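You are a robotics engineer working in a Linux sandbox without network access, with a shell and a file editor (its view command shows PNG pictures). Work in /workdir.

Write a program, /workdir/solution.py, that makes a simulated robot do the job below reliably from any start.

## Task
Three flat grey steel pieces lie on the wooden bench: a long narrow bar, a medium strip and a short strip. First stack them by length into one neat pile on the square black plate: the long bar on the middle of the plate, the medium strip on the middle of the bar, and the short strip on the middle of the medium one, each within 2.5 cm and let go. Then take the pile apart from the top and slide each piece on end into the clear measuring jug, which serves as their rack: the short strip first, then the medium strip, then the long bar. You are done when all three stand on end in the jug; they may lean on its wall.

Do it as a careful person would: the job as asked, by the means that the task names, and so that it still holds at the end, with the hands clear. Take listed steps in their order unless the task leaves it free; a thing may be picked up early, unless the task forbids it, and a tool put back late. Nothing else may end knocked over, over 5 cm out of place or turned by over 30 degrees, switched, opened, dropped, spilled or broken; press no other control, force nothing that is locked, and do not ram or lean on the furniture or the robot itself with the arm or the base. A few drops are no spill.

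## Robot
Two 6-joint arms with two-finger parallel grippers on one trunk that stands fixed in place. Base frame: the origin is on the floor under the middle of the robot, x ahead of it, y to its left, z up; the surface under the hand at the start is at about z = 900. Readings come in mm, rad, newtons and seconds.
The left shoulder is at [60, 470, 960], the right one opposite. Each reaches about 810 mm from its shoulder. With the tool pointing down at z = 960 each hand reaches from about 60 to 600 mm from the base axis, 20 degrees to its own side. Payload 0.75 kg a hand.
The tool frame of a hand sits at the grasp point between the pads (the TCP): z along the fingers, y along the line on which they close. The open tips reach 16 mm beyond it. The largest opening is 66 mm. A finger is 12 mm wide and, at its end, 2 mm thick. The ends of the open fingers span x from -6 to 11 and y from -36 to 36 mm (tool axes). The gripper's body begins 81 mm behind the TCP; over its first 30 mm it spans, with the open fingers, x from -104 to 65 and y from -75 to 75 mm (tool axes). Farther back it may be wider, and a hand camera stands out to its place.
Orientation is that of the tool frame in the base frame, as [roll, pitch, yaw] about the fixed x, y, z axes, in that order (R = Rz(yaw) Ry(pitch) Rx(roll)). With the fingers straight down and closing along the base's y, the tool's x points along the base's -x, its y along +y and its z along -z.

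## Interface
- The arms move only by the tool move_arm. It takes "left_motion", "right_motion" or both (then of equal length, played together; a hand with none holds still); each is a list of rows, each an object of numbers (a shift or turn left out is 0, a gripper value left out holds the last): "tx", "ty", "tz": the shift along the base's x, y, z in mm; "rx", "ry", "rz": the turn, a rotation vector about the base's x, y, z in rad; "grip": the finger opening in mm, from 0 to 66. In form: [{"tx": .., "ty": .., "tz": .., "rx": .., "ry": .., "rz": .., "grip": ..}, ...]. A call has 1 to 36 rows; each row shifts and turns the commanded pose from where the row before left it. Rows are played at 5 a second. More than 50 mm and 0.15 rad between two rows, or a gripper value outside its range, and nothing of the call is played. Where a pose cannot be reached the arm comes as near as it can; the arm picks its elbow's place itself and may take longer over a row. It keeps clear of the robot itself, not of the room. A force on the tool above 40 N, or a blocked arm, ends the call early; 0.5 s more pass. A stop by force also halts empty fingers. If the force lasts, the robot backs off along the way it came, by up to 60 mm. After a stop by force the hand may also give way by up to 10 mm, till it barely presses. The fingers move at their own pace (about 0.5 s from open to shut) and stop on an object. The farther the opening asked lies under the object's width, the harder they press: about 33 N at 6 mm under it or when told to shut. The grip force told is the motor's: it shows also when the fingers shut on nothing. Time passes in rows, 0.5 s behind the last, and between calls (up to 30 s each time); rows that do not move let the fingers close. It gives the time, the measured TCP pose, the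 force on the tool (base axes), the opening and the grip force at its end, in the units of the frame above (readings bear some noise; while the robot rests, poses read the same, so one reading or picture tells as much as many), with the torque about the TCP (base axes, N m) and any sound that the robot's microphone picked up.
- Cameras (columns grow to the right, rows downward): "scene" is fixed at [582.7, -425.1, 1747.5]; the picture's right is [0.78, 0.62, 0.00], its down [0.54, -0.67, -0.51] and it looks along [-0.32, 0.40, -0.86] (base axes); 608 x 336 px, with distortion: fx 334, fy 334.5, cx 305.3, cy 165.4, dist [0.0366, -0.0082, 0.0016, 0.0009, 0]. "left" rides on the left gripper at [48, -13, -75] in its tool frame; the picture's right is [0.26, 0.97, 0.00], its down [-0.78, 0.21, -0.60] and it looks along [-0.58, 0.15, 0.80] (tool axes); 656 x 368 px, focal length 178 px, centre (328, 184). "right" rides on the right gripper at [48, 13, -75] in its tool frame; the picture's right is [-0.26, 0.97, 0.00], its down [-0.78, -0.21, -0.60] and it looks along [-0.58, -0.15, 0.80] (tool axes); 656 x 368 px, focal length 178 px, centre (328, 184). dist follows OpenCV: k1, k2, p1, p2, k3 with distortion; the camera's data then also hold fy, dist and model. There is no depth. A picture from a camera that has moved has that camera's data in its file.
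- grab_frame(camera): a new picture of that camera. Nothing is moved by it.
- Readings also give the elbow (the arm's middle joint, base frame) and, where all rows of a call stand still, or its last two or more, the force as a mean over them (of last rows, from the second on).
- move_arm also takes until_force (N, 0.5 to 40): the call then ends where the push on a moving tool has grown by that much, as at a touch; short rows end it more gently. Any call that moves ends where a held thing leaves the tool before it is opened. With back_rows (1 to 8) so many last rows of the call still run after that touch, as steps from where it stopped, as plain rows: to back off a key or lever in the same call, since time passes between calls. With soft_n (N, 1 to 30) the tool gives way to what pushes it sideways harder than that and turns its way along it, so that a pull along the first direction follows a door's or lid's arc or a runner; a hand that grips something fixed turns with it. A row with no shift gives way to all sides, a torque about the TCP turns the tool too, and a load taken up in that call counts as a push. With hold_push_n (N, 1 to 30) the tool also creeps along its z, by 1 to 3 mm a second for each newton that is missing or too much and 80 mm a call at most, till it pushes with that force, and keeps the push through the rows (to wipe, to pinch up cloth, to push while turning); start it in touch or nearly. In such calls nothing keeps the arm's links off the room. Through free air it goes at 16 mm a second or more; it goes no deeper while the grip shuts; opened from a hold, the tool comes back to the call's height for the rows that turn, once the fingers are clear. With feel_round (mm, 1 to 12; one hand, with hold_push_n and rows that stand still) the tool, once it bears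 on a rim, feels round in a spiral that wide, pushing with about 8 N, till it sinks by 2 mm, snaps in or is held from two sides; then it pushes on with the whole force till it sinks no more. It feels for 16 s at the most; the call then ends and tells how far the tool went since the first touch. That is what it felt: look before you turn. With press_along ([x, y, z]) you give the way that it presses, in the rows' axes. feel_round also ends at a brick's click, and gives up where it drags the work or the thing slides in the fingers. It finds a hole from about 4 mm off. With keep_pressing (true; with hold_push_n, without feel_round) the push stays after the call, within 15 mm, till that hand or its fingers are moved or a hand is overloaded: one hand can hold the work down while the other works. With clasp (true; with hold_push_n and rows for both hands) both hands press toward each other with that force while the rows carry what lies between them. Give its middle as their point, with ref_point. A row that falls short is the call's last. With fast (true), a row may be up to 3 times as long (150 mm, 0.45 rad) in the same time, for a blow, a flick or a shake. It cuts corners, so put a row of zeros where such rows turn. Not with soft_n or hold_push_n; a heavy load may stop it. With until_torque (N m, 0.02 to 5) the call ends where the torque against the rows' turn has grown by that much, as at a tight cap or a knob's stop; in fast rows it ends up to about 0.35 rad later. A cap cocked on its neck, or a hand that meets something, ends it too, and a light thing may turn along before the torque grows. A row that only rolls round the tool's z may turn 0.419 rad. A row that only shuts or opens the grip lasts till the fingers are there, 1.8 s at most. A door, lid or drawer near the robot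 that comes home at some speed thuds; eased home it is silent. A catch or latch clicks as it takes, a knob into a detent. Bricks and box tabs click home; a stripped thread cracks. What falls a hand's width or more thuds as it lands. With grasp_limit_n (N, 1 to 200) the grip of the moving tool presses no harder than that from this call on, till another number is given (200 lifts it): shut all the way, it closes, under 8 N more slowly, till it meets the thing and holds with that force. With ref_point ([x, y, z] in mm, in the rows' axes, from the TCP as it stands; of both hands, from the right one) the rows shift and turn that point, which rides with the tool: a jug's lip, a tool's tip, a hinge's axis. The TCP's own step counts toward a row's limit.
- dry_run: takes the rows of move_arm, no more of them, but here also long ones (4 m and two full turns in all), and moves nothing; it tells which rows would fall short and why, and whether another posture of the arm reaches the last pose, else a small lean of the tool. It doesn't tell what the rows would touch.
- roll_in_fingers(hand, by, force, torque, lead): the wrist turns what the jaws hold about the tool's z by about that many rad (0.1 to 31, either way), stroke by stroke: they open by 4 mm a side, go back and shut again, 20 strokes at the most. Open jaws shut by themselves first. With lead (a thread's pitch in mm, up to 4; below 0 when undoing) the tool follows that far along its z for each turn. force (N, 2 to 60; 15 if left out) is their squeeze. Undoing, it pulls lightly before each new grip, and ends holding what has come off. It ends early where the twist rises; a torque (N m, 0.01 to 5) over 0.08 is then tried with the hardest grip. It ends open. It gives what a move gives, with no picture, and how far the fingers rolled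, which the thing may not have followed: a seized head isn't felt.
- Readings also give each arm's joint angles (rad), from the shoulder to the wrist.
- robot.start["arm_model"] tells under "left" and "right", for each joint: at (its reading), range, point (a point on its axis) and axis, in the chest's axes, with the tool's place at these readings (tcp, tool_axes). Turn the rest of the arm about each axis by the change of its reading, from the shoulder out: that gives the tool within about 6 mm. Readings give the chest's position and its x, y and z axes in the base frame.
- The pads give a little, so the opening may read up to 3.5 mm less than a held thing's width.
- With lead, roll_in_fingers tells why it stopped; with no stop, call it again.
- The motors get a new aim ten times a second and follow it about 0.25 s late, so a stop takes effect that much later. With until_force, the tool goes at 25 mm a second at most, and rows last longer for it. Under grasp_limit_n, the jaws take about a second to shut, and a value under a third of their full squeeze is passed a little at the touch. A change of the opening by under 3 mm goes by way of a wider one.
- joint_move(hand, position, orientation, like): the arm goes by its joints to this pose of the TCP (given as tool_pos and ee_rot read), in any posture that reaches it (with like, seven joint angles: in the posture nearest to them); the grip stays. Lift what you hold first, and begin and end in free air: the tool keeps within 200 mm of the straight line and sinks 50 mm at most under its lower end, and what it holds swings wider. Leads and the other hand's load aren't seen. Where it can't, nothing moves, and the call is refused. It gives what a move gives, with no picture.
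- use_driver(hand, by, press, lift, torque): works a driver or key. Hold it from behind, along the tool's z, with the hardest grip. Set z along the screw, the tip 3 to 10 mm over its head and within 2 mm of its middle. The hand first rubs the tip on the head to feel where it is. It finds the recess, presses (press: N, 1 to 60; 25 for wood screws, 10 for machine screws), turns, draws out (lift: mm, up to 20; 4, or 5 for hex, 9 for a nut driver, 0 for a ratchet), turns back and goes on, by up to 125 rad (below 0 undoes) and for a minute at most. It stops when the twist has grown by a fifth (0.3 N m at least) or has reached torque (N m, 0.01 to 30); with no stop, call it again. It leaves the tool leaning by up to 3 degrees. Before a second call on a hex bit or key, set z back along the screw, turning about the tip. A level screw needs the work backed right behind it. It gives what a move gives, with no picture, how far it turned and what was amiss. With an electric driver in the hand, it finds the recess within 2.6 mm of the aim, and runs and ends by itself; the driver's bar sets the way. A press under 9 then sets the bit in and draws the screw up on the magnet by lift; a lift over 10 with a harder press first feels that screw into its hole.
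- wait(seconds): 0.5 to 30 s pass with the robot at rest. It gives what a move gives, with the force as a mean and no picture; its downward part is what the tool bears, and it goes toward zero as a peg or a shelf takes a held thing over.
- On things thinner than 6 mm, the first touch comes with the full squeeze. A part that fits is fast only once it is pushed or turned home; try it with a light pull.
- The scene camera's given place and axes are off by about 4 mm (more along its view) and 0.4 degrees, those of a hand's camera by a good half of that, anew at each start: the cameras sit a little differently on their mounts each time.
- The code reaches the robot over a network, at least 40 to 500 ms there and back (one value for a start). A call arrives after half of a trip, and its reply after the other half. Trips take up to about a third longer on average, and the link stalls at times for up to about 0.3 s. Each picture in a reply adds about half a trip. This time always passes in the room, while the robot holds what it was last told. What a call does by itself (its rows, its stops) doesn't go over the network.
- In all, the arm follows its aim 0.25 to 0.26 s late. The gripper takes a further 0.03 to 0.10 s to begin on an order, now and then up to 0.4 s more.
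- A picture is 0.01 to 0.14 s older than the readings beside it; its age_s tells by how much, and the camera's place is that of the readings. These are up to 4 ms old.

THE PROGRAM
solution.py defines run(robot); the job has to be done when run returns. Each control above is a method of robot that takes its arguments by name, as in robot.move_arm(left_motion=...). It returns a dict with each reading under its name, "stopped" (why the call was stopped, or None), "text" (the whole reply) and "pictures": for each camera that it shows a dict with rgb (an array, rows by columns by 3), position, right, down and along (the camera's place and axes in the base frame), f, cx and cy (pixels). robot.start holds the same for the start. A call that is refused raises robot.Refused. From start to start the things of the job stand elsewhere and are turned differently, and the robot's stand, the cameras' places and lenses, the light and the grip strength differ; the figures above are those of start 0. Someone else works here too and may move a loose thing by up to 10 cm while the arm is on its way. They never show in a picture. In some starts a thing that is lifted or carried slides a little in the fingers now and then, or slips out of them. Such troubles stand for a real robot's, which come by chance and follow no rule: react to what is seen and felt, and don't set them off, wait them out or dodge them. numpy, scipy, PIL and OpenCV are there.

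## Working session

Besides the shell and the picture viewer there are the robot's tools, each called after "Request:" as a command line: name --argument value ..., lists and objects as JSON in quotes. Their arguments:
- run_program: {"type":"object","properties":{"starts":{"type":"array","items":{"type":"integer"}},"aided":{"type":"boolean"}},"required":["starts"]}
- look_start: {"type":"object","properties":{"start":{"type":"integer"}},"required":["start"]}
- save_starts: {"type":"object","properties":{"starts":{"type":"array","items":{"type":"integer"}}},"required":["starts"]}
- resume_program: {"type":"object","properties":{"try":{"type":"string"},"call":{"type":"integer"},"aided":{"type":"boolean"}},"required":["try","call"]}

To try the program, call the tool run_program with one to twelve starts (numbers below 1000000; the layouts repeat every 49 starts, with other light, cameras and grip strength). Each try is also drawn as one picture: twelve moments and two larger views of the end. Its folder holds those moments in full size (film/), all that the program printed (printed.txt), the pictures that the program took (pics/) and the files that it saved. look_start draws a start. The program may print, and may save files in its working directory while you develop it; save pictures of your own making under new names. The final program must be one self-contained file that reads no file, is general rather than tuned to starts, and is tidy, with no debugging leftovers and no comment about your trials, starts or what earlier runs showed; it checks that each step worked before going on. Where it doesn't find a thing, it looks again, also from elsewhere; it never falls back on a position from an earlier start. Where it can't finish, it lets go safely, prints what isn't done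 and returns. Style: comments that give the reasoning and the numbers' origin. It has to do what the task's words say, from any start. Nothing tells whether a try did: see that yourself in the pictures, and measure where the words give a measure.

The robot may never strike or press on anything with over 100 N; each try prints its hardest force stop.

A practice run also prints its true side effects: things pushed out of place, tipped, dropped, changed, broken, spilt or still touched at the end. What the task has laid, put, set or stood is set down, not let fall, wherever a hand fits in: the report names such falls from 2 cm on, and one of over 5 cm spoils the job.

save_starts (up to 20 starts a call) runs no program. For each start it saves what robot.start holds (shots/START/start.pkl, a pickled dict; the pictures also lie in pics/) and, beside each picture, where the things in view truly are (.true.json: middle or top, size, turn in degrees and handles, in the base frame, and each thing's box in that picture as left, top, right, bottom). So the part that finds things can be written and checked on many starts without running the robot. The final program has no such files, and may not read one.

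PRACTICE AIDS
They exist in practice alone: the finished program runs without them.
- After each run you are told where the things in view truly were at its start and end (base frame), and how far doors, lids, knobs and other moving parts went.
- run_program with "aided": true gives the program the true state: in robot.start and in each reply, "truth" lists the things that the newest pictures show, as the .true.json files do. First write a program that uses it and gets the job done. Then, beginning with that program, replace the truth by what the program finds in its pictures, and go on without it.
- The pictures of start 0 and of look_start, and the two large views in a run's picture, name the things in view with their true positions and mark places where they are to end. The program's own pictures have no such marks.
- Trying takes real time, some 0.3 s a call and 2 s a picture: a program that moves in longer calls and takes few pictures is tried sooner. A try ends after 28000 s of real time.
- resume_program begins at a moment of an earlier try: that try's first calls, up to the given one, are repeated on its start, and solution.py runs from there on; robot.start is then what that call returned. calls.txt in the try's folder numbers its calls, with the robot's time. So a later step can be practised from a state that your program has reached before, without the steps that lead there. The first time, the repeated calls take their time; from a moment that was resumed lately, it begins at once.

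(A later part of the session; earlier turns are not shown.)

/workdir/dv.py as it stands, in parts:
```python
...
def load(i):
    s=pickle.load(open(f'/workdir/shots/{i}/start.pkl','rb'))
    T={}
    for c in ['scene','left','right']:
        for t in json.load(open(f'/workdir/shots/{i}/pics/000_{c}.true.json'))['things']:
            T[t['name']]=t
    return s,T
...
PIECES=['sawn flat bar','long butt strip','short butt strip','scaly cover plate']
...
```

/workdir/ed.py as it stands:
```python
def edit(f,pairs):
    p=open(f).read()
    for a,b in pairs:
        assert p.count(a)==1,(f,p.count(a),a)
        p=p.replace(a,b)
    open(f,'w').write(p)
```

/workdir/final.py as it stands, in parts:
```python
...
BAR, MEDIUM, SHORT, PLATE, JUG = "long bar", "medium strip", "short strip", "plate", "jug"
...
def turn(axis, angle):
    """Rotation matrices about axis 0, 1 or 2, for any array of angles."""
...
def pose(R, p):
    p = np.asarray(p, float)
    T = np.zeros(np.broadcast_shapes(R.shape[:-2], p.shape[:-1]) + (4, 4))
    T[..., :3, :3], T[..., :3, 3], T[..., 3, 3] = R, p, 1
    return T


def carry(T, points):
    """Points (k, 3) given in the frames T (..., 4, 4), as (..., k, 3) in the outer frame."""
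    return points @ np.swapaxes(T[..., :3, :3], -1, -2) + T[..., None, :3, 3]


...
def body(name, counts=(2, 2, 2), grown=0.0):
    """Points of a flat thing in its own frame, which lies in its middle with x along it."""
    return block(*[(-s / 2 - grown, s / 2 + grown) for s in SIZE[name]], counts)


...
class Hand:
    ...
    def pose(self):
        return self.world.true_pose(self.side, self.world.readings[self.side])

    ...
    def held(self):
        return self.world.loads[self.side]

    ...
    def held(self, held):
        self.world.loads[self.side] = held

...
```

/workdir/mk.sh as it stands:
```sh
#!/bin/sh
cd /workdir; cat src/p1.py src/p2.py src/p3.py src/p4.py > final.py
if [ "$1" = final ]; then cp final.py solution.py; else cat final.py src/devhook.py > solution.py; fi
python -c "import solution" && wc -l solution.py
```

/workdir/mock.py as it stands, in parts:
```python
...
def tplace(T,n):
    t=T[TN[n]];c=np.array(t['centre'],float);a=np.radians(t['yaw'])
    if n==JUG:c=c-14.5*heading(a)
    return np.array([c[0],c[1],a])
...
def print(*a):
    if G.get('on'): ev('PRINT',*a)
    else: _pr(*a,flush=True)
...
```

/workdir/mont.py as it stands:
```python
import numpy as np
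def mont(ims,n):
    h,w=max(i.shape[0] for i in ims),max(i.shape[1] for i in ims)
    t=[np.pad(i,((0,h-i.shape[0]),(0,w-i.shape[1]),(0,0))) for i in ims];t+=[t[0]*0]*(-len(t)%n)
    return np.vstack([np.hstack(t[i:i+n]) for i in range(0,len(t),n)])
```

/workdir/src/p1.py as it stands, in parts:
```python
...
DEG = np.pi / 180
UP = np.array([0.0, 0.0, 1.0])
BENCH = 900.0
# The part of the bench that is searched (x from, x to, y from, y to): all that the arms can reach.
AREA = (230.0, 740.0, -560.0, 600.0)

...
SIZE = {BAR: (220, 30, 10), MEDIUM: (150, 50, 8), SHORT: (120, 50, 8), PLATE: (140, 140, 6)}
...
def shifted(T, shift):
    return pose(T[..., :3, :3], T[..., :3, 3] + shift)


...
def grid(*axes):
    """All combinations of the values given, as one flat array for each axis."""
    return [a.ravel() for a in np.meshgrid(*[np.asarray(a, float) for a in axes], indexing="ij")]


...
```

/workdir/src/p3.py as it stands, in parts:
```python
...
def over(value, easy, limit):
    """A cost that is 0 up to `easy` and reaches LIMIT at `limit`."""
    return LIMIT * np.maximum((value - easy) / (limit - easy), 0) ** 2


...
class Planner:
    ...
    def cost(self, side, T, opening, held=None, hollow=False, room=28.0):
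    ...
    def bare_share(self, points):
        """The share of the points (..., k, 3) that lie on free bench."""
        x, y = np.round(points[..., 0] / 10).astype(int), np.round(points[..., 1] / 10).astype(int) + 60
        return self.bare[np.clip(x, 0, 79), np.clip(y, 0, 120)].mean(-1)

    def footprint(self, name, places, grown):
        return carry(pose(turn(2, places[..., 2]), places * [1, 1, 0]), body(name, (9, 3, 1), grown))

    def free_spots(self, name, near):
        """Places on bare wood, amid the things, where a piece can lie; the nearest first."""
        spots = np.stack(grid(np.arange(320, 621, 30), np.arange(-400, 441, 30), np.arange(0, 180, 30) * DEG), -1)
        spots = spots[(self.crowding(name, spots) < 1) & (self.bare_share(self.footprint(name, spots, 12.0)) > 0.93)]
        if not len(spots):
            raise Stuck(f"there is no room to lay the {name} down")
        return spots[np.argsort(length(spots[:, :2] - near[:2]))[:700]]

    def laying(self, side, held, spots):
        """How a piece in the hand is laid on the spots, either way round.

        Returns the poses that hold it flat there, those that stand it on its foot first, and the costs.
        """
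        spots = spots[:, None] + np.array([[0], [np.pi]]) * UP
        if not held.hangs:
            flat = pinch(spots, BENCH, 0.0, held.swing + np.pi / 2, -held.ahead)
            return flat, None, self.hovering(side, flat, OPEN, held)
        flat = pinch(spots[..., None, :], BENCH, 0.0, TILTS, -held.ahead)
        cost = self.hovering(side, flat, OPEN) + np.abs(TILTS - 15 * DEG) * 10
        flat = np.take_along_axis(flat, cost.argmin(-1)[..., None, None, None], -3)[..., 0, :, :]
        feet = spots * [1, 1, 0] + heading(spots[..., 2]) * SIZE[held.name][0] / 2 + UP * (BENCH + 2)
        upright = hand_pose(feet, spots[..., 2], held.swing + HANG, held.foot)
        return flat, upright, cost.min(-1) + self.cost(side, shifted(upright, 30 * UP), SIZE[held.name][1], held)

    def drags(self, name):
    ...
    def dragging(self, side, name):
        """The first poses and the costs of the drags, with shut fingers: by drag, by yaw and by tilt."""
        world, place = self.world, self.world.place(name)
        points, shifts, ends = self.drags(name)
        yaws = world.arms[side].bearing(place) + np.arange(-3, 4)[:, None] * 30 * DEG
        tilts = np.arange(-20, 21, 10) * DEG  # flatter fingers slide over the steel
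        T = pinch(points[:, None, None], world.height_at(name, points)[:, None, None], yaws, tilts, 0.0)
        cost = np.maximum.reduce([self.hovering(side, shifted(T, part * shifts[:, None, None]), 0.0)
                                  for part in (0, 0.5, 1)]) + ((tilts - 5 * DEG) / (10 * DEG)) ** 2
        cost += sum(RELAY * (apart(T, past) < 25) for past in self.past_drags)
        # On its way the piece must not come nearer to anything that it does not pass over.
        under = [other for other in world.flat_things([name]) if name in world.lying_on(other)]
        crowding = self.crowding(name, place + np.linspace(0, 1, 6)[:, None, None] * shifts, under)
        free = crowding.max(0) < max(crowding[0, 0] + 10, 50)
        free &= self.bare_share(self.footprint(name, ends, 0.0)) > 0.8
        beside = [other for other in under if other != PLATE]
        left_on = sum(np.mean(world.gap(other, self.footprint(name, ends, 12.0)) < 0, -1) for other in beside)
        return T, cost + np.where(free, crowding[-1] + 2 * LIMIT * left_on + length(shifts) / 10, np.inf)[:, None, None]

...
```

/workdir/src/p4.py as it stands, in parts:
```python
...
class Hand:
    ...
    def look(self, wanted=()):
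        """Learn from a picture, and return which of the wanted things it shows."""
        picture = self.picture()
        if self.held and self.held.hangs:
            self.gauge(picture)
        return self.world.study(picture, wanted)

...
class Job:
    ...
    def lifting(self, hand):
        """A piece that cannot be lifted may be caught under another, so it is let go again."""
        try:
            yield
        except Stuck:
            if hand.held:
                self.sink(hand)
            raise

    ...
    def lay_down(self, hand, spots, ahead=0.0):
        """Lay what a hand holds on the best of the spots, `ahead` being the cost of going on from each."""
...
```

```bash
cd /workdir; export OMP_NUM_THREADS=1; sed -n 75,130p mock.py | cut -c1-240 | head -36; cat dv.py | head -20; cat > t65.py <<'E'
exec(open('t1.py').read().split("if __name__")[0])
import glob,json,collections
V=collections.defaultdict(set)
for f in glob.glob('shots/*/**/*.true.json',recursive=True):
    i=int(f.split('/')[1]);d=json.load(open(f));d=d if isinstance(d,list) else d.get('things',d)
    for t in d:
        if t['name'] in('vice jaw',) or 'drawer' in t['name']: V[i%49].add((t['name'][:4],t.get('centre',t.get('middle'))[0]))
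for i in range(49):
    s,T=load(i);xs={n:carry(pose(turn(2,tplace(T,n)[2]),tplace(T,n)),body(n))[:,0].min() for n in PIECES+(PLATE,)};xs[JUG]=tplace(T,JUG)[0]-50
    print(i,sorted(V[i]),{n[:3]:int(v) for n,v in xs.items()})
E
python t65.py
```

```text
            t.put(n,pl,1.);ev('SLIP',n,pl)
        raise Stuck(f"the {n} has slipped out of the fingers")
Hand.call=call
def lower(s,way,probe,beyond,push=3.5):
    s.advance([way(10.)]);s.advance([way(0.)]);return 0.
Hand.lower=lower
_tr=Hand.travel
def travel(s,goal):
    if G['moves'] and G['rng'].random()<.06 and apart(s.pose,goal)>100: G['moves']-=1;disturb()
    _tr(s,goal)
Hand.travel=travel
World.feel=lambda *a:None
_lg=Job.let_go
def let_go(s,h):
    f=h.pose@h.held.frame;G['t'].put(h.held.name,[f[0,3],f[1,3],np.arctan2(f[1,0],f[0,0])],1.);_lg(s,h)
Job.let_go=let_go
_sh=Job.drag
def drag(s,side,n,which):
    ev('drag',side,n,which)
    def p2(m,pl): G['t'].moved_to(m,pl);World.moved_to(s.world,m,pl)
    s.world.moved_to=p2
    try:_sh(s,side,n,which)
    finally: del s.world.moved_to
Job.drag=drag
_pk=Job.pick
def pick(s,side,n,off,onward=0.):
    ev('pick',side[0],n[:3],'end' if off else 'mid',s.world.place(n)*[1,1,1/DEG],'%.0f'%s.planner.picks(side,n,off)[1].min());G['picks']+=1;_pk(s,side,n,off,onward)
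Job.pick=pick
_put0=Job.put
def jput(job,hand,aim,watched=()):
    n=hand.held.name;r=G['rng'];t=G['t']
    if '-j' in sys.argv and watched and n not in G['j']:
        G['j'].add(n)
        for _ in range(99):
            a=aim();side=r.choice([-1,1])*(r.uniform(20,85) if n==BAR else r.uniform(9,48) if n==MEDIUM else r.uniform(12,58));along=r.normal()*28;yaw=r.normal()*(8 if r.random()<.7 else 45)*DEG
            p=a+heading(a[2])*along+heading(a[2]+np.pi/2)*side+UP*yaw
import json,pickle,numpy as np,cv2
from mont import mont
def load(i):
    s=pickle.load(open(f'/workdir/shots/{i}/start.pkl','rb'))
    T={}
    for c in ['scene','left','right']:
        for t in json.load(open(f'/workdir/shots/{i}/pics/000_{c}.true.json'))['things']:
            T[t['name']]=t
    return s,T
def proj(p,P):
    P=np.asarray(P,float)-np.asarray(p['position'])
    x=P@np.asarray(p['right']);y=P@np.asarray(p['down']);z=P@np.asarray(p['along'])
    z=np.maximum(z,1)
    x=x/z;y=y/z
    if 'dist' in p:
        k1,k2,p1,p2,k3=p['dist'];r2=x*x+y*y;g=1+k1*r2+k2*r2*r2+k3*r2**3
        x,y=x*g+2*p1*x*y+p2*(r2+2*x*x),y*g+p1*(r2+2*y*y)+2*p2*x*y
    return np.stack([p['cx']+p['f']*x,p['cy']+p.get('fy',p['f'])*y],-1)
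def rect(t,z=None):
    a=np.radians(t['yaw']);u=np.array([np.cos(a),np.sin(a),0]);v=np.array([-np.sin(a),np.cos(a),0])
0 [] {'lon': 231, 'med': 394, 'sho': 324, 'pla': 320, 'jug': 309}
1 [('vice', 255.0)] {'lon': 265, 'med': 411, 'sho': 321, 'pla': 342, 'jug': 373}
2 [] {'lon': 287, 'med': 355, 'sho': 309, 'pla': 340, 'jug': 530}
3 [] {'lon': 387, 'med': 296, 'sho': 368, 'pla': 308, 'jug': 325}
4 [] {'lon': 264, 'med': 428, 'sho': 419, 'pla': 404, 'jug': 306}
5 [] {'lon': 284, 'med': 392, 'sho': 363, 'pla': 322, 'jug': 317}
6 [] {'lon': 225, 'med': 355, 'sho': 347, 'pla': 402, 'jug': 370}
7 [] {'lon': 226, 'med': 263, 'sho': 329, 'pla': 348, 'jug': 284}
8 [] {'lon': 253, 'med': 301, 'sho': 472, 'pla': 401, 'jug': 382}
9 [] {'lon': 530, 'med': 466, 'sho': 493, 'pla': 357, 'jug': 315}
10 [] {'lon': 381, 'med': 281, 'sho': 415, 'pla': 377, 'jug': 381}
11 [] {'lon': 244, 'med': 349, 'sho': 256, 'pla': 246, 'jug': 331}
12 [('righ', 448.0)] {'lon': 406, 'med': 458, 'sho': 285, 'pla': 347, 'jug': 442}
13 [('righ', 498.0)] {'lon': 386, 'med': 304, 'sho': 393, 'pla': 337, 'jug': 400}
14 [('vice', 255.0)] {'lon': 265, 'med': 285, 'sho': 417, 'pla': 340, 'jug': 366}
15 [] {'lon': 416, 'med': 472, 'sho': 355, 'pla': 263, 'jug': 428}
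16 [] {'lon': 241, 'med': 447, 'sho': 260, 'pla': 282, 'jug': 432}
17 [] {'lon': 527, 'med': 487, 'sho': 547, 'pla': 520, 'jug': 560}
18 [] {'lon': 238, 'med': 341, 'sho': 266, 'pla': 286, 'jug': 491}
19 [('righ', 498.0)] {'lon': 344, 'med': 431, 'sho': 361, 'pla': 286, 'jug': 430}
20 [] {'lon': 343, 'med': 391, 'sho': 314, 'pla': 238, 'jug': 487}
21 [] {'lon': 365, 'med': 401, 'sho': 432, 'pla': 226, 'jug': 479}
22 [] {'lon': 347, 'med': 383, 'sho': 453, 'pla': 313, 'jug': 260}
23 [] {'lon': 415, 'med': 421, 'sho': 383, 'pla': 361, 'jug': 310}
24 [] {'lon': 239, 'med': 292, 'sho': 416, 'pla': 320, 'jug': 330}
25 [] {'lon': 329, 'med': 274, 'sho': 471, 'pla': 317, 'jug': 290}
26 [] {'lon': 368, 'med': 304, 'sho': 417, 'pla': 244, 'jug': 444}
27 [] {'lon': 237, 'med': 304, 'sho': 329, 'pla': 394, 'jug': 370}
28 [('righ', 498.0)] {'lon': 303, 'med': 349, 'sho': 403, 'pla': 319, 'jug': 437}
29 [] {'lon': 377, 'med': 426, 'sho': 504, 'pla': 428, 'jug': 341}
30 [] {'lon': 434, 'med': 411, 'sho': 460, 'pla': 425, 'jug': 408}
31 [] {'lon': 383, 'med': 243, 'sho': 348, 'pla': 335, 'jug': 385}
32 [] {'lon': 401, 'med': 420, 'sho': 413, 'pla': 430, 'jug': 430}
33 [] {'lon': 291, 'med': 366, 'sho': 241, 'pla': 278, 'jug': 444}
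34 [] {'lon': 455, 'med': 361, 'sho': 305, 'pla': 374, 'jug': 484}
35 [('left', 498.0), ('left', 499.0), ('righ', 498.0)] {'lon': 283, 'med': 478, 'sho': 416, 'pla': 384, 'jug': 440}
36 [('righ', 498.0)] {'lon': 434, 'med': 437, 'sho': 321, 'pla': 312, 'jug': 403}
37 [] {'lon': 445, 'med': 443, 'sho': 349, 'pla': 371, 'jug': 450}
38 [('left', 499.0), ('righ', 498.0), ('vice', 305.0)] {'lon': 327, 'med': 295, 'sho': 346, 'pla': 354, 'jug': 316}
39 [] {'lon': 393, 'med': 473, 'sho': 495, 'pla': 442, 'jug': 470}
40 [] {'lon': 336, 'med': 349, 'sho': 324, 'pla': 276, 'jug': 393}
41 [('righ', 498.0)] {'lon': 457, 'med': 313, 'sho': 455, 'pla': 460, 'jug': 516}
42 [('righ', 498.0)] {'lon': 399, 'med': 285, 'sho': 456, 'pla': 373, 'jug': 449}
43 [] {'lon': 347, 'med': 402, 'sho': 321, 'pla': 442, 'jug': 431}
44 [('left', 448.0)] {'lon': 377, 'med': 255, 'sho': 367, 'pla': 376, 'jug': 338}
45 [] {'lon': 460, 'med': 416, 'sho': 320, 'pla': 268, 'jug': 305}
46 [('righ', 448.0)] {'lon': 400, 'med': 272, 'sho': 413, 'pla': 260, 'jug': 289}
47 [('righ', 498.0)] {'lon': 313, 'med': 404, 'sho': 376, 'pla': 361, 'jug': 476}
48 [] {'lon': 437, 'med': 349, 'sho': 321, 'pla': 239, 'jug': 411}
```

```bash
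cd /workdir; export OMP_NUM_THREADS=1; ./mk.sh >/dev/null; grep -n "^for\|argv" mock.py | head; (python mock.py 0 25 1 -n -v > o1.txt & python mock.py 25 49 1 -n -v > o2.txt; wait); cat o1.txt o2.txt > dev/mock_before.txt; grep -E "^[0-9]+ (ok|FAIL)" dev/mock_before.txt | awk '{printf "%s:%s%s ", $1,$4,($2=="ok"?"":"F")}'; echo; grep -c drag dev/mock_before.txt
python - <<'E'
from ed import edit
edit('src/p1.py',[('''BENCH = 900.0
''','''BENCH = 900.0
FRONT = 300.0  # the bench's near edge lies at this x or before it, by how the robot stands
''')])
edit('src/p3.py',[("grid(np.arange(320, 621, 30), np.arange(-400, 441, 30), np.arange(0, 180, 30) * DEG), -1)","grid(np.arange(FRONT + 40, 621, 28), np.arange(-400, 441, 30), np.arange(6) * 30 * DEG), -1)"),
('''        return flat, upright, cost.min(-1) + self.cost(side, shifted(upright, 30 * UP), SIZE[held.name][1], held)
''','''        standing = self.cost(side, shifted(upright, 30 * UP), SIZE[held.name][1], held)
        return flat, upright, cost.min(-1) + standing + over(feet[..., 0], FRONT + 35, FRONT + 20)
'''),
('''        free &= self.bare_share(self.footprint(name, ends, 0.0)) > 0.8
''','''        free &= self.bare_share(self.footprint(name, ends, 0.0)) > 0.8
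        # The floor beyond the edge can be as brown as the wood, so that is ruled out by itself.
        free &= (np.minimum(ends, points + shifts)[:, 0] > FRONT + 25) | (shifts[:, 0] > 0)
''')])
E
./mk.sh;  (python mock.py 0 25 1 -n -v > o1.txt & python mock.py 25 49 1 -n -v > o2.txt; wait); cat o1.txt o2.txt > dev/mock_after.txt; grep -E "^[0-9]+ (ok|FAIL)" dev/mock_after.txt | awk '{printf "%s:%s%s ", $1,$4,($2=="ok"?"":"F")}'; echo; grep drag dev/mock_after.txt
```

```text
14:    if '-v' in sys.argv: print('   ',*a)
37:        n=rng.choice([n for n in t.lying if n==JUG or ((t.lying[n][0]==BENCH or '-w' in sys.argv) and not t.lying_on(n)) or n==PLATE and '-w' in sys.argv])
106:    if '-j' in sys.argv and watched and n not in G['j']:
116:if '-j' in sys.argv: Job.rack_next=lambda s:True
123:  a,b,seed=map(int,sys.argv[1:4]);step=2 if '-2' in sys.argv else 1
128:    q='-n' not in sys.argv;G.update(j=set(),sw='',rw='',ex={},t=t,rng=np.random.default_rng(seed*100+i),ev=[],calls=0,room=99.,strain=0.,picks=0,slip=.02*q,moves=2*q,on=True);t0=time.time()
133:    if not ok or other or G['room']<3 or G['strain']>100 or G['picks']>10 or '-v' in sys.argv: print(i,'ok' if ok else 'FAIL','picks',G['picks'],'calls',G['calls'],'room %.0f %s strain %.0f %s'%(G['room'],G['rw']*(G['room']<3),G['strain'],G['sw']*(G['strain']>100)),'%.0fs'%(time.time()-t0),'drag'*any('drag' in e for e in G['ev']),*[o[20:] for o in other[:2]])
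134:    if G['ex'] and '-x' in sys.argv: print(i,'picks',G['picks'],*['%s %.1f/%.0f'%(k,*v) for k,v in G['ex'].items()])
135:    if not ok or '-v' in sys.argv:
136:        for e in ([e for e in G['ev'] if 'JUMBLE' in e][-1:]+G['ev'][-2:] if '-j' in sys.argv and '-v' not in sys.argv else G['ev'][-(60 if '-v' in sys.argv else 14):]): print('     ',e[-600:])
0:8 1:7 2:6 3:6 4:7 5:6 6:8 7:7 8:10 9:7 10:8 11:6 12:7 13:6 14:7 15:6 16:6 17:10 18:6 19:6 20:6 21:6 22:6 23:6 24:6 25:6 25:6 26:6 27:8 28:6 29:9 30:8 31:6 32:10 33:6 34:6 35:6 36:7 37:7 38:7 39:10 40:6 41:10 42:7 43:8 44:8 45:6 46:6 47:6 48:6 49:7 
6
2413 solution.py
0:7 1:7 2:6 3:6 4:7 5:6 6:8 7:7 8:10 9:7 10:8 11:6 12:6 13:6 14:7 15:6 16:6 17:10 18:6 19:6 20:6 21:6 22:6 23:6 24:6 25:6 25:6 26:6 27:8 28:6 29:9 30:8 31:6 32:10 33:6 34:6 35:6 36:7 37:6 38:8 39:10 40:6 41:10 42:7 43:8 44:8 45:6 46:6 47:6 48:6 49:7 
5 ok picks 6 calls 180 room 7  strain 40  5s drag
      drag left short strip 18
42 ok picks 7 calls 213 room 8  strain 10  9s drag
      drag left short strip 19
```

```bash
cd /workdir; for f in runs/043*/log.txt; do grep -A1 "lower ->" $f | grep -B1 gauge | grep -v "^--" | sed -E 's/^\[[^]]*\] +//; s/off \[.*//' | paste - - | sed "s|^|${f:9:8} |"; done | cut -c1-190
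```

```text
start1/l lower -> -0.9 	gauge#32 ok tilt 8 swing 19->19.1 ahead 45->43.7 above -4.2 true hang -13 err [0.1 6.4 0.7]
start1/l lower -> -8.2 	gauge#46 ok tilt 7 swing 18->29.1 ahead 52->51.4 above -2.1 true hang -20 err [ 2.4  8.7 -1. ]
start1/l lower -> 6.0 	gauge#54 ok tilt 12 swing 20->25.9 ahead 56->56.5 above -3.1 true hang -15 err [4.7 7.3 0.8]
start12/ lower -> 5.4 	gauge#29 ok tilt 35 swing 47->47.2 ahead 47->47.2 above -7.4 true hang -12 err [ 8.7 -5.6  0.3]
start12/ lower -> 5.4 	gauge#36 ok tilt 27 swing 36->47.1 ahead 60->60.6 above -3.2 true hang -20 err [ 7.9 -5.4 -0.8]
start12/ lower -> 8.2 	gauge#50 ok tilt 39 swing 46->54.5 ahead 52->53.4 above -3.7 true hang -16 err [ 5.6 -3.6  3.7]
start19/ lower -> 1.5 	gauge#28 ok tilt 25 swing 36->32.4 ahead 46->44.2 above -4.4 true hang -12 err [-1.   2.   1.3]
start19/ lower -> 9.6 	gauge#36 ok tilt 25 swing 35->43.2 ahead 48->47.5 above -0.2 true hang -19 err [-1.6  2.1  0.8]
start19/ lower -> 7.1 	gauge#51 ok tilt 30 swing 38->45.6 ahead 58->46.2 above -2.0 true hang -15 err [-1.2  1.4 12.7]
start21/ lower -> 5.0 	gauge#28 FAILED tilt 31 swing 42->42.2 ahead 46->46.3 above -1.5 true hang -13 err [-1.7 -2.3  1.9]
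start21/ lower -> 6.2 	gauge#31 ok tilt 29 swing 43->46.3 ahead 44->44.3 above 0.5 true hang -15 err [-2.1 -1.4  4. ]
start21/ lower -> 9.9 	gauge#39 ok tilt 35 swing 45->54.9 ahead 49->47.5 above 1.6 true hang -21 err [-1.  -2.9  4.8]
start21/ lower -> 1.9 	gauge#46 ok tilt 41 swing 49->54.2 ahead 58->50.9 above -5.3 true hang -15 err [ 1.1 -3.3 13.8]
start23/ lower -> -0.3 	gauge#29 ok tilt 7 swing 18->18.4 ahead 46->45.3 above -7.4 true hang -12 err [ 4.4 -4.2 -0.9]
start23/ lower -> -3.8 	gauge#36 ok tilt 12 swing 23->33.9 ahead 48->51.7 above 3.9 true hang -16 err [ 2.  -1.8 -4.4]
start23/ lower -> -8.3 	gauge#44 ok tilt 8 swing 16->21.9 ahead 66->62.8 above -7.3 true hang -15 err [ 2.  -3.2 -1.5]
start27/ lower -> 0.2 	gauge#31 ok tilt 3 swing 15->12.0 ahead 60->58.9 above -6.8 true hang -10 err [0.1 0.7 0.1]
start27/ lower -> 12.2 	gauge#52 ok tilt 17 swing 27->32.5 ahead 53->58.2 above -3.8 true hang 17 err [ 2.2  2.6 -1.2]
start27/ lower -> 3.3 	gauge#61 ok tilt 8 swing 16->20.5 ahead 68->62.3 above -3.2 true hang -13 err [1.6 2.9 0.8]
start33/ lower -> -0.6 	gauge#26 ok tilt 10 swing 21->19.9 ahead 48->46.5 above -4.7 true hang -12 err [-1.1 -7.8 -0.6]
start33/ lower -> -6.8 	gauge#34 ok tilt 10 swing 20->31.9 ahead 47->49.7 above 0.9 true hang -19 err [-3.7 -4.9 -3. ]
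start33/ lower -> 7.4 	gauge#42 ok tilt 25 swing 33->39.2 ahead 55->53.9 above -2.0 true hang -15 err [-0.8 -7.7  1.9]
start44/ lower -> 0.7 	gauge#33 ok tilt 3 swing 15->14.3 ahead 43->41.4 above -3.9 true hang -12 err [ 8.9 -3.5  1. ]
start44/ lower -> -7.3 	gauge#41 FAILED tilt -18 swing -8->-8.3 ahead 50->49.5 above -0.3 true hang -64 err [ 40.  -15.8 -74.3]
start44/ lower -> 11.4 	gauge#44 ok tilt 2 swing 14->17.9 ahead 54->53.4 above 1.9 true hang -16 err [ 8.5 -2.9  1.1]
start44/ lower -> 8.9 	gauge#51 ok tilt 6 swing 14->25.1 ahead 55->58.8 above 1.9 true hang -14 err [ 7.  -1.3 -2.2]
start46/ lower -> -2.6 	gauge#28 ok tilt 9 swing 19->20.1 ahead 48->47.0 above -5.8 true hang -13 err [ 2.9 -3.2 -0.6]
start46/ lower -> -8.4 	gauge#35 FAILED tilt -21 swing -11->-10.6 ahead 52->52.0 above -2.1 true hang -71 err [ 34.3 -22.8 -75.9]
start46/ lower -> -2.6 	gauge#38 ok tilt 3 swing 17->20.2 ahead 54->55.6 above -1.4 true hang -17 err [ 2.8 -2.4 -2.1]
start46/ lower -> -4.7 	gauge#45 ok tilt 16 swing 24->25.8 ahead 62->61.7 above -3.7 true hang -12 err [ 3.5 -3.3 -1.6]
start5/l lower -> 7.4 	gauge#30 ok tilt 7 swing 19->14.4 ahead 46->52.2 above -6.6 true hang -8 err [-9.9 -0.9 -0. ]
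start5/l lower -> 8.0 	gauge#38 ok tilt 9 swing 20->25.1 ahead 47->46.5 above -2.2 true hang -17 err [-10.   -1.1  -0.3]
start5/l lower -> -1.8 	gauge#45 ok tilt 8 swing 16->23.4 ahead 57->49.0 above -2.1 true hang -14 err [-7.6 -1.5  9.3]
start8/l lower -> -2.1 	gauge#35 ok tilt 6 swing 18->16.6 ahead 45->43.0 above -3.6 true hang -12 err [-2.5 -1.8 -1. ]
start8/l lower -> 6.9 	gauge#46 ok tilt 18 swing 28->37.6 ahead 59->59.6 above -4.8 true hang -19 err [-2.5 -2.5 -0.5]
start8/l lower -> -4.9 	gauge#68 ok tilt 19 swing 28->35.7 ahead 58->49.3 above -1.7 true hang -16 err [-5.1 -1.4  8. ]
```

```bash
cd /workdir; export OMP_NUM_THREADS=1; python - <<'E'
from ed import edit
edit('src/p4.py',[('''            if hand.held:
                self.lay_down(hand, self.planner.free_spots''','''            if hand.held:
                hand.look()
                self.lay_down(hand, self.planner.free_spots''')])
E
./mk.sh; df -h /workdir | tail -1
```

```text
2414 solution.py
/dev/vda        252G  7.2G   74G   9% /
```

Request:
run_program --starts '[430,431,432,433,434,435,437,439,440,441,443,444]' --aided true

```text
start 430: the program ran to its end; ended at 490 s after 458 calls; force stops 0; side effects: none; picture: runs/044_start430/film.png
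truly, at the start (base frame, mm): sawn flat bar middle [437.0, -369.0, 905.0], turned -180.0 degrees; scaly cover plate middle [450.0, -218.0, 903.0], turned -151.0 degrees; long butt strip middle [370.0, -435.0, 904.0], turned -180.0 degrees; short butt strip middle [406.0, 189.0, 904.0], turned -180.0 degrees; jug top [366.0, 25.0, 904.0], turned 35.0 degrees; vice jaw middle [305.0, 770.0, 970.0], slid to -0.0 (shut 0.0, open 80.0); vice screw bar middle [230.0, 770.0, 946.0], turned to -0.0 degrees (shut 0.0, open 200.0); water jug middle [378.0, 33.0, 972.0], turned 35.0 degrees
truly, at the end (base frame, mm): sawn flat bar middle [374.0, 50.0, 1006.0], turned 61.0 degrees; scaly cover plate middle [450.0, -218.0, 903.0], turned -151.0 degrees; long butt strip middle [370.0, 36.0, 969.0], turned 53.0 degrees; short butt strip middle [373.0, 39.0, 955.0], turned -127.0 degrees; jug top [368.0, 31.0, 904.0], turned 34.0 degrees; vice jaw middle [305.0, 770.0, 970.0], slid to -0.0 (shut 0.0, open 80.0); vice screw bar middle [230.0, 770.0, 946.0], turned to -0.0 degrees (shut 0.0, open 200.0)
truly, parts that move: vice jaw slides from 0 (shut) to 80 (open) mm: -0 at the start, -0 to -0 on the way, -0 at the end; vice screw bar turns from 0 (shut) to 200 (open) degrees: -0 at the start, -0 to -0 on the way, -0 at the end; left fitting bench drawer slides from 0 (shut) to 415 (open) mm: 0 at the start, 0 to 0 on the way, 0 at the end; right fitting bench drawer slides from 0 (shut) to 415 (open) mm: 0 at the start, 0 to 0 on the way, 0 at the end
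[488] Done: the pile was built, and all three pieces stand in the jug.
END ('lon', 123, 911.0, 20) ('med', 123, 904.0, 5) ('sho', 126, 904.0, 9)
calls 458 looks 52 cpu 18

start 431: the program ran to its end; ended at 820 s after 726 calls; force stops 0; side effects: none; picture: runs/044_start431/film.png
truly, at the start (base frame, mm): sawn flat bar middle [503.0, -272.0, 905.0], turned 180.0 degrees; scaly cover plate middle [531.0, -42.0, 903.0], turned 109.0 degrees; long butt strip middle [548.0, -367.0, 904.0], turned 180.0 degrees; short butt strip middle [555.0, 303.0, 904.0], turned 180.0 degrees; water jug middle [535.0, 147.0, 972.0], turned 8.0 degrees
truly, at the end (base frame, mm): sawn flat bar middle [536.0, 135.0, 1007.0], turned 147.0 degrees; scaly cover plate middle [531.0, -42.0, 903.0], turned 109.0 degrees; long butt strip middle [523.0, 141.0, 969.0], turned 144.0 degrees
truly, parts that move: vice jaw slides from 0 (shut) to 80 (open) mm: -0 at the start, -0 to -0 on the way, -0 at the end; vice screw bar turns from 0 (shut) to 200 (open) degrees: -0 at the start, -0 to -0 on the way, -0 at the end
[203] Trying again: the short strip has slipped out of the fingers.
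[358] Trying again: the short strip does not lie as it did.
[478] Trying again: the medium strip has slipped out of the fingers.
[569] Trying again: the medium strip has slipped out of the fingers.
[818] Done: the pile was built, and all three pieces stand in the jug.
END ('lon', 123, 911.0, 19) ('med', 123, 904.0, 4) ('sho', 126, 904.0, 8)
calls 726 looks 86 cpu 42

start 432: the program ran to its end; ended at 542 s after 395 calls; force stops 0; side effects: none; picture: runs/044_start432/film.png
truly, at the start (base frame, mm): sawn flat bar middle [446.0, -281.0, 905.0], turned 180.0 degrees; scaly cover plate middle [360.0, -147.0, 903.0], turned 12.0 degrees; long butt strip middle [424.0, -367.0, 904.0], turned 180.0 degrees; short butt strip middle [384.0, 250.0, 904.0], turned 180.0 degrees; water jug middle [439.0, 109.0, 972.0], turned -108.0 degrees
truly, at the end (base frame, mm): sawn flat bar middle [464.0, 112.0, 1006.0], turned 148.0 degrees; scaly cover plate middle [360.0, -147.0, 903.0], turned 12.0 degrees; long butt strip middle [450.0, 116.0, 969.0], turned 138.0 degrees; short butt strip middle [452.0, 114.0, 955.0], turned -42.0 degrees
truly, parts that move: vice jaw slides from 0 (shut) to 80 (open) mm: -0 at the start, -0 to -0 on the way, -0 at the end; vice screw bar turns from 0 (shut) to 200 (open) degrees: -0 at the start, -0 to -0 on the way, -0 at the end
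[63] Trying again: the long bar does not lie as it did.
[101] Trying again: the long bar has slipped out of the fingers.
[539] Done: the pile was built, and all three pieces stand in the jug.
END ('lon', 123, 911.0, 19) ('med', 123, 904.0, 5) ('sho', 126, 904.0, 8)
calls 395 looks 45 cpu 15

start 433: the program ran to its end; ended at 757 s after 629 calls; force stops 3, the hardest at 40 N; side effects: none; picture: runs/044_start433/film.png
truly, at the start (base frame, mm): sawn flat bar middle [567.0, -322.0, 905.0], turned -180.0 degrees; scaly cover plate middle [555.0, -199.0, 903.0], turned -153.0 degrees; long butt strip middle [388.0, -398.0, 904.0], turned -180.0 degrees; short butt strip middle [515.0, 238.0, 904.0], turned -180.0 degrees; water jug middle [579.0, 52.0, 972.0], turned -33.0 degrees; right fitting bench drawer middle [498.0, -179.0, 778.0], slid to 0.0 (shut 0.0, open 415.0)
truly, at the end (base frame, mm): sawn flat bar middle [581.0, 45.0, 1006.0], turned -40.0 degrees; scaly cover plate middle [555.0, -199.0, 903.0], turned -153.0 degrees; long butt strip middle [572.0, 57.0, 969.0], turned -31.0 degrees
truly, parts that move: right fitting bench drawer slides from 0 (shut) to 415 (open) mm: 0 at the start, 0 to 0 on the way, 0 at the end; left fitting bench drawer slides from 0 (shut) to 415 (open) mm: 0 at the start, 0 to 0 on the way, 0 at the end; vice jaw slides from 0 (shut) to 80 (open) mm: -0 at the start, -0 to -0 on the way, -0 at the end
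[754] Done: the pile was built, and all three pieces stand in the jug.
END ('lon', 123, 910.0, 19) ('med', 123, 904.0, 5) ('sho', 126, 904.0, 8)
calls 629 looks 74 cpu 24

start 434: the program ran to its end; ended at 719 s after 467 calls; force stops 0; side effects: none; picture: runs/044_start434/film.png
truly, at the start (base frame, mm): sawn flat bar middle [509.0, -260.0, 905.0], turned 180.0 degrees; scaly cover plate middle [472.0, -97.0, 903.0], turned -132.0 degrees; long butt strip middle [360.0, -326.0, 904.0], turned 180.0 degrees; short butt strip middle [516.0, 302.0, 904.0], turned 180.0 degrees; water jug middle [514.0, 196.0, 972.0], turned -3.0 degrees; right fitting bench drawer middle [498.0, -129.0, 778.0], slid to 0.0 (shut 0.0, open 415.0)
truly, at the end (base frame, mm): sawn flat bar middle [518.0, 186.0, 1007.0], turned 150.0 degrees; scaly cover plate middle [472.0, -97.0, 903.0], turned -132.0 degrees; long butt strip middle [505.0, 192.0, 969.0], turned 148.0 degrees
truly, parts that move: right fitting bench drawer slides from 0 (shut) to 415 (open) mm: 0 at the start, 0 to 0 on the way, 0 at the end; vice jaw slides from 0 (shut) to 80 (open) mm: -0 at the start, -0 to -0 on the way, -0 at the end; left fitting bench drawer slides from 0 (shut) to 415 (open) mm: 0 at the start, 0 to 0 on the way, 0 at the end; vice screw bar turns from 0 (shut) to 200 (open) degrees: -0 at the start, -0 to -0 on the way, -0 at the end
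[238] Trying again: the short strip has slipped out of the fingers.
[339] Trying again: the short strip has slipped out of the fingers.
[716] Done: the pile was built, and all three pieces stand in the jug.
END ('lon', 123, 912.0, 18) ('med', 123, 904.0, 4) ('sho', 126, 904.0, 9)
calls 467 looks 51 cpu 21

start 435: the program ran to its end; ended at 485 s after 441 calls; force stops 0; side effects: none; picture: runs/044_start435/film.png
truly, at the start (base frame, mm): sawn flat bar middle [457.0, -33.0, 905.0], turned 180.0 degrees; scaly cover plate middle [526.0, 95.0, 903.0], turned 12.0 degrees; long butt strip middle [477.0, -133.0, 904.0], turned 180.0 degrees; short butt strip middle [381.0, 430.0, 904.0], turned 180.0 degrees; water jug middle [495.0, 301.0, 972.0], turned 20.0 degrees; steel offcut middle [737.0, 233.0, 918.0], turned -110.0 degrees; safety goggles middle [760.0, 450.0, 937.0], turned -90.0 degrees; steel offcut middle [735.0, 187.0, 918.0], turned 30.0 degrees; scrap dish middle [760.0, 210.0, 921.0], turned 180.0 degrees
truly, at the end (base frame, mm): sawn flat bar middle [498.0, 281.0, 1006.0], turned 151.0 degrees; scaly cover plate middle [526.0, 95.0, 903.0], turned 12.0 degrees; long butt strip middle [488.0, 293.0, 969.0], turned -20.0 degrees; short butt strip middle [492.0, 291.0, 955.0], turned -20.0 degrees; water jug middle [498.0, 300.0, 972.0], turned 18.0 degrees
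truly, parts that move: vice jaw slides from 0 (shut) to 80 (open) mm: -0 at the start, -0 to -0 on the way, -0 at the end; vice screw bar turns from 0 (shut) to 200 (open) degrees: -0 at the start, -0 to -0 on the way, -0 at the end
[483] Done: the pile was built, and all three pieces stand in the jug.
END ('lon', 123, 911.0, 20) ('med', 123, 904.0, 4) ('sho', 126, 904.0, 9)
calls 441 looks 51 cpu 18

start 437: the program ran to its end; ended at 412 s after 369 calls; force stops 0; side effects: none; picture: runs/044_start437/film.png
truly, at the start (base frame, mm): sawn flat bar middle [570.0, -144.0, 905.0], turned -180.0 degrees; scaly cover plate middle [338.0, -94.0, 903.0], turned -90.0 degrees; long butt strip middle [491.0, -316.0, 904.0], turned -180.0 degrees; short butt strip middle [380.0, 337.0, 904.0], turned -180.0 degrees; jug top [355.0, 133.0, 904.0], turned -18.0 degrees; water jug middle [369.0, 128.0, 972.0], turned -18.0 degrees
truly, at the end (base frame, mm): sawn flat bar middle [370.0, 118.0, 1001.0], turned 135.0 degrees; scaly cover plate middle [338.0, -94.0, 903.0], turned -90.0 degrees; long butt strip middle [364.0, 124.0, 970.0], turned 135.0 degrees; short butt strip middle [367.0, 121.0, 957.0], turned -46.0 degrees
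truly, parts that move: vice jaw slides from 0 (shut) to 80 (open) mm: -0 at the start, -0 to -0 on the way, -0 at the end; vice screw bar turns from 0 (shut) to 200 (open) degrees: -0 at the start, -0 to -0 on the way, -0 at the end
[410] Done: the pile was built, and all three pieces stand in the jug.
END ('lon', 121, 904.0, 15) ('med', 121, 904.0, 7) ('sho', 123, 904.0, 11)
calls 369 looks 41 cpu 11

start 439: the program ran to its end; ended at 553 s after 365 calls; force stops 0; side effects: none; picture: runs/044_start439/film.png
truly, at the start (base frame, mm): sawn flat bar middle [423.0, -190.0, 905.0], turned -180.0 degrees; scaly cover plate middle [446.0, -57.0, 903.0], turned -14.0 degrees; long butt strip middle [479.0, -303.0, 904.0], turned -180.0 degrees; short butt strip middle [436.0, 326.0, 904.0], turned -180.0 degrees; water jug middle [529.0, 193.0, 972.0], turned 82.0 degrees; right fitting bench drawer middle [498.0, -129.0, 778.0], slid to 0.0 (shut 0.0, open 415.0)
truly, at the end (base frame, mm): sawn flat bar middle [553.0, 174.0, 1008.0], turned 153.0 degrees; scaly cover plate middle [446.0, -57.0, 903.0], turned -14.0 degrees; long butt strip middle [536.0, 174.0, 969.0], turned 139.0 degrees; short butt strip middle [538.0, 172.0, 955.0], turned -39.0 degrees
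truly, parts that move: right fitting bench drawer slides from 0 (shut) to 415 (open) mm: 0 at the start, 0 to 0 on the way, 0 at the end; vice jaw slides from 0 (shut) to 80 (open) mm: -0 at the start, -0 to -0 on the way, -0 at the end; left fitting bench drawer slides from 0 (shut) to 415 (open) mm: 0 at the start, 0 to 0 on the way, 0 at the end; vice screw bar turns from 0 (shut) to 200 (open) degrees: -0 at the start, -0 to -0 on the way, -0 at the end
[71] Trying again: the long bar does not lie as it did.
[550] Done: the pile was built, and all three pieces stand in the jug.
END ('lon', 123, 912.0, 21) ('med', 123, 904.0, 5) ('sho', 126, 904.0, 8)
calls 365 looks 43 cpu 15

start 440: the program ran to its end; ended at 516 s after 394 calls; force stops 0; side effects: none; picture: runs/044_start440/film.png
truly, at the start (base frame, mm): sawn flat bar middle [547.0, -205.0, 905.0], turned -180.0 degrees; scaly cover plate middle [327.0, -95.0, 903.0], turned -163.0 degrees; long butt strip middle [424.0, -302.0, 904.0], turned -180.0 degrees; short butt strip middle [381.0, 247.0, 904.0], turned -180.0 degrees; water jug middle [460.0, 113.0, 972.0], turned -97.0 degrees; bench grinder switch middle [475.0, -1080.0, 928.0], turned to -7.0 degrees (shut -7.0, open 7.0); bench grinder wheels middle [550.0, -1080.0, 1025.0], turned to 0.0 degrees (shut 0.0, open 180.0)
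truly, at the end (base frame, mm): sawn flat bar middle [472.0, 119.0, 1001.0], turned 139.0 degrees; scaly cover plate middle [327.0, -95.0, 903.0], turned -163.0 degrees; long butt strip middle [467.0, 124.0, 971.0], turned 139.0 degrees; short butt strip middle [469.0, 121.0, 957.0], turned -41.0 degrees
truly, parts that move: bench grinder switch turns from -7 (shut) to 7 (open) degrees: -7 at the start, -7 to -7 on the way, -7 at the end; bench grinder wheels turns from 0 (shut) to 180 (open) degrees: 0 at the start, 0 to 0 on the way, 0 at the end; right fitting bench drawer slides from 0 (shut) to 415 (open) mm: 0 at the start, 0 to 0 on the way, 0 at the end; vice jaw slides from 0 (shut) to 80 (open) mm: -0 at the start, -0 to -0 on the way, -0 at the end; vice screw bar turns from 0 (shut) to 200 (open) degrees: -0 at the start, -0 to -0 on the way, -0 at the end
[513] Done: the pile was built, and all three pieces stand in the jug.
END ('lon', 120, 904.0, 14) ('med', 120, 904.0, 7) ('sho', 123, 904.0, 11)
calls 394 looks 43 cpu 12

start 441: the program ran to its end; ended at 841 s after 643 calls; force stops 0; side effects: none; picture: runs/044_start441/film.png
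truly, at the start (base frame, mm): sawn flat bar middle [341.0, -247.0, 905.0], turned -180.0 degrees; scaly cover plate middle [390.0, -137.0, 903.0], turned -180.0 degrees; long butt strip middle [469.0, -309.0, 904.0], turned -180.0 degrees; short butt strip middle [384.0, 268.0, 904.0], turned -180.0 degrees; water jug middle [349.0, 60.0, 972.0], turned -136.0 degrees
truly, at the end (base frame, mm): sawn flat bar middle [366.0, 46.0, 1007.0], turned 113.0 degrees; scaly cover plate middle [390.0, -137.0, 903.0], turned -180.0 degrees; long butt strip middle [366.0, 62.0, 969.0], turned 124.0 degrees; short butt strip middle [368.0, 59.0, 955.0], turned -56.0 degrees; vice jaw middle [255.0, 770.0, 970.0], slid to -0.0 (shut 0.0, open 80.0); vice screw bar middle [180.0, 770.0, 946.0], turned to -0.0 degrees (shut 0.0, open 200.0)
truly, parts that move: vice jaw slides from 0 (shut) to 80 (open) mm: -0 at the start, -0 to -0 on the way, -0 at the end; vice screw bar turns from 0 (shut) to 200 (open) degrees: -0 at the start, -0 to -0 on the way, -0 at the end; right fitting bench drawer slides from 0 (shut) to 415 (open) mm: 0 at the start, 0 to 0 on the way, 0 at the end
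[712] Trying again: the long bar has slipped out of the fingers.
[750] Trying again: the long bar has slipped out of the fingers.
[839] Done: the pile was built, and all three pieces stand in the jug.
END ('lon', 123, 911.0, 20) ('med', 123, 904.0, 5) ('sho', 126, 904.0, 8)
calls 643 looks 74 cpu 36

start 443: the program ran to its end; ended at 394 s after 350 calls; force stops 0; side effects: none; picture: runs/044_start443/film.png
truly, at the start (base frame, mm): sawn flat bar middle [397.0, -174.0, 905.0], turned 180.0 degrees; scaly cover plate middle [432.0, -25.0, 903.0], turned -23.0 degrees; long butt strip middle [430.0, -238.0, 904.0], turned 180.0 degrees; short butt strip middle [369.0, 313.0, 904.0], turned 180.0 degrees; water jug middle [566.0, 159.0, 972.0], turned -179.0 degrees
truly, at the end (base frame, mm): sawn flat bar middle [601.0, 149.0, 1007.0], turned 149.0 degrees; scaly cover plate middle [432.0, -25.0, 903.0], turned -23.0 degrees; long butt strip middle [589.0, 160.0, 969.0], turned 155.0 degrees; short butt strip middle [592.0, 159.0, 953.0], turned -35.0 degrees; vice jaw middle [255.0, 820.0, 970.0], slid to -0.0 (shut 0.0, open 80.0); vice screw bar middle [180.0, 820.0, 946.0], turned to -0.0 degrees (shut 0.0, open 200.0)
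truly, parts that move: vice jaw slides from 0 (shut) to 80 (open) mm: -0 at the start, -0 to -0 on the way, -0 at the end; vice screw bar turns from 0 (shut) to 200 (open) degrees: -0 at the start, -0 to -0 on the way, -0 at the end
[392] Done: the pile was built, and all three pieces stand in the jug.
END ('lon', 125, 914.0, 23) ('med', 125, 904.0, 8) ('sho', 129, 904.0, 11)
calls 350 looks 41 cpu 12

start 444: the program ran to its end; ended at 455 s after 371 calls; force stops 0; side effects: none; picture: runs/044_start444/film.png
truly, at the start (base frame, mm): sawn flat bar middle [497.0, -128.0, 905.0], turned 180.0 degrees; scaly cover plate middle [395.0, -1.0, 903.0], turned -74.0 degrees; long butt strip middle [371.0, -184.0, 904.0], turned 180.0 degrees; short butt strip middle [428.0, 444.0, 904.0], turned 180.0 degrees; jug top [376.0, 218.0, 904.0], turned 32.0 degrees; water jug middle [388.0, 226.0, 972.0], turned 32.0 degrees
truly, at the end (base frame, mm): sawn flat bar middle [396.0, 211.0, 1006.0], turned 148.0 degrees; scaly cover plate middle [396.0, 0.0, 903.0], turned -74.0 degrees; long butt strip middle [381.0, 215.0, 969.0], turned 139.0 degrees; water jug middle [389.0, 225.0, 972.0], turned 32.0 degrees
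truly, parts that move: vice jaw slides from 0 (shut) to 80 (open) mm: -0 at the start, -0 to -0 on the way, -0 at the end; vice screw bar turns from 0 (shut) to 200 (open) degrees: -0 at the start, -0 to -0 on the way, -0 at the end
[453] Done: the pile was built, and all three pieces stand in the jug.
END ('lon', 123, 910.0, 20) ('med', 123, 904.0, 4) ('sho', 126, 904.0, 9)
calls 371 looks 42 cpu 12
```

```bash
cd /workdir; export OMP_NUM_THREADS=1; mkdir -p bak/c12b; cp src/*.py bak/c12b; head -5 t41.py | cut -c1-200; python t41.py 'runs/044*' | cut -c1-170; grep -c "FAILED" runs/044*/log.txt | grep -v ":0"
```

```text
"""true pile offsets at the moment the pile is complete, and the order of racking"""
import sys,pickle,glob,numpy as np
N=['scaly cover plate','sawn flat bar','long butt strip','short butt strip']
for r in sorted(sum([glob.glob(a) for a in sys.argv[1:]],[])):
    L=pickle.load(open(r+'/log.pkl','rb'));T={};best=None;order=[];n=0
runs/044_start430 pile [1.0, 2.0, 0.0] 19 order ['short', 'long ', 'sawn '] max force 36
runs/044_start431 pile [7.0, 4.0, 264.0] 19 order ['short', 'long ', 'sawn '] max force 38
runs/044_start432 pile [3.0, 2.0, 1.0] 22 order ['short', 'long ', 'sawn '] max force 34
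runs/044_start433 pile [1.0, 2.0, 3.0] 22 order ['short', 'long ', 'sawn '] max force 39
runs/044_start434 pile [6.0, 4.0, 4.0] 22 order ['short', 'long ', 'sawn '] max force 35
runs/044_start435 pile [1.0, 5.0, 3.0] 18 order ['short', 'long ', 'sawn '] max force 32
runs/044_start437 pile [6.0, 5.0, 2.0] 23 order ['short', 'long ', 'sawn '] max force 31
runs/044_start439 pile [4.0, 0.0, 4.0] 17 order ['short', 'long ', 'sawn '] max force 32
runs/044_start440 pile [3.0, 3.0, 1.0] 31 order ['short', 'long ', 'sawn '] max force 29
runs/044_start441 pile [7.0, 2.0, 210.0] 27 order ['short', 'long ', 'sawn '] max force 36
runs/044_start443 pile [6.0, 4.0, 1.0] 16 order ['short', 'long ', 'sawn '] max force 35
runs/044_start444 pile [5.0, 2.0, 2.0] 16 order ['short', 'long ', 'sawn '] max force 30
runs/044_start433/log.txt:1
```

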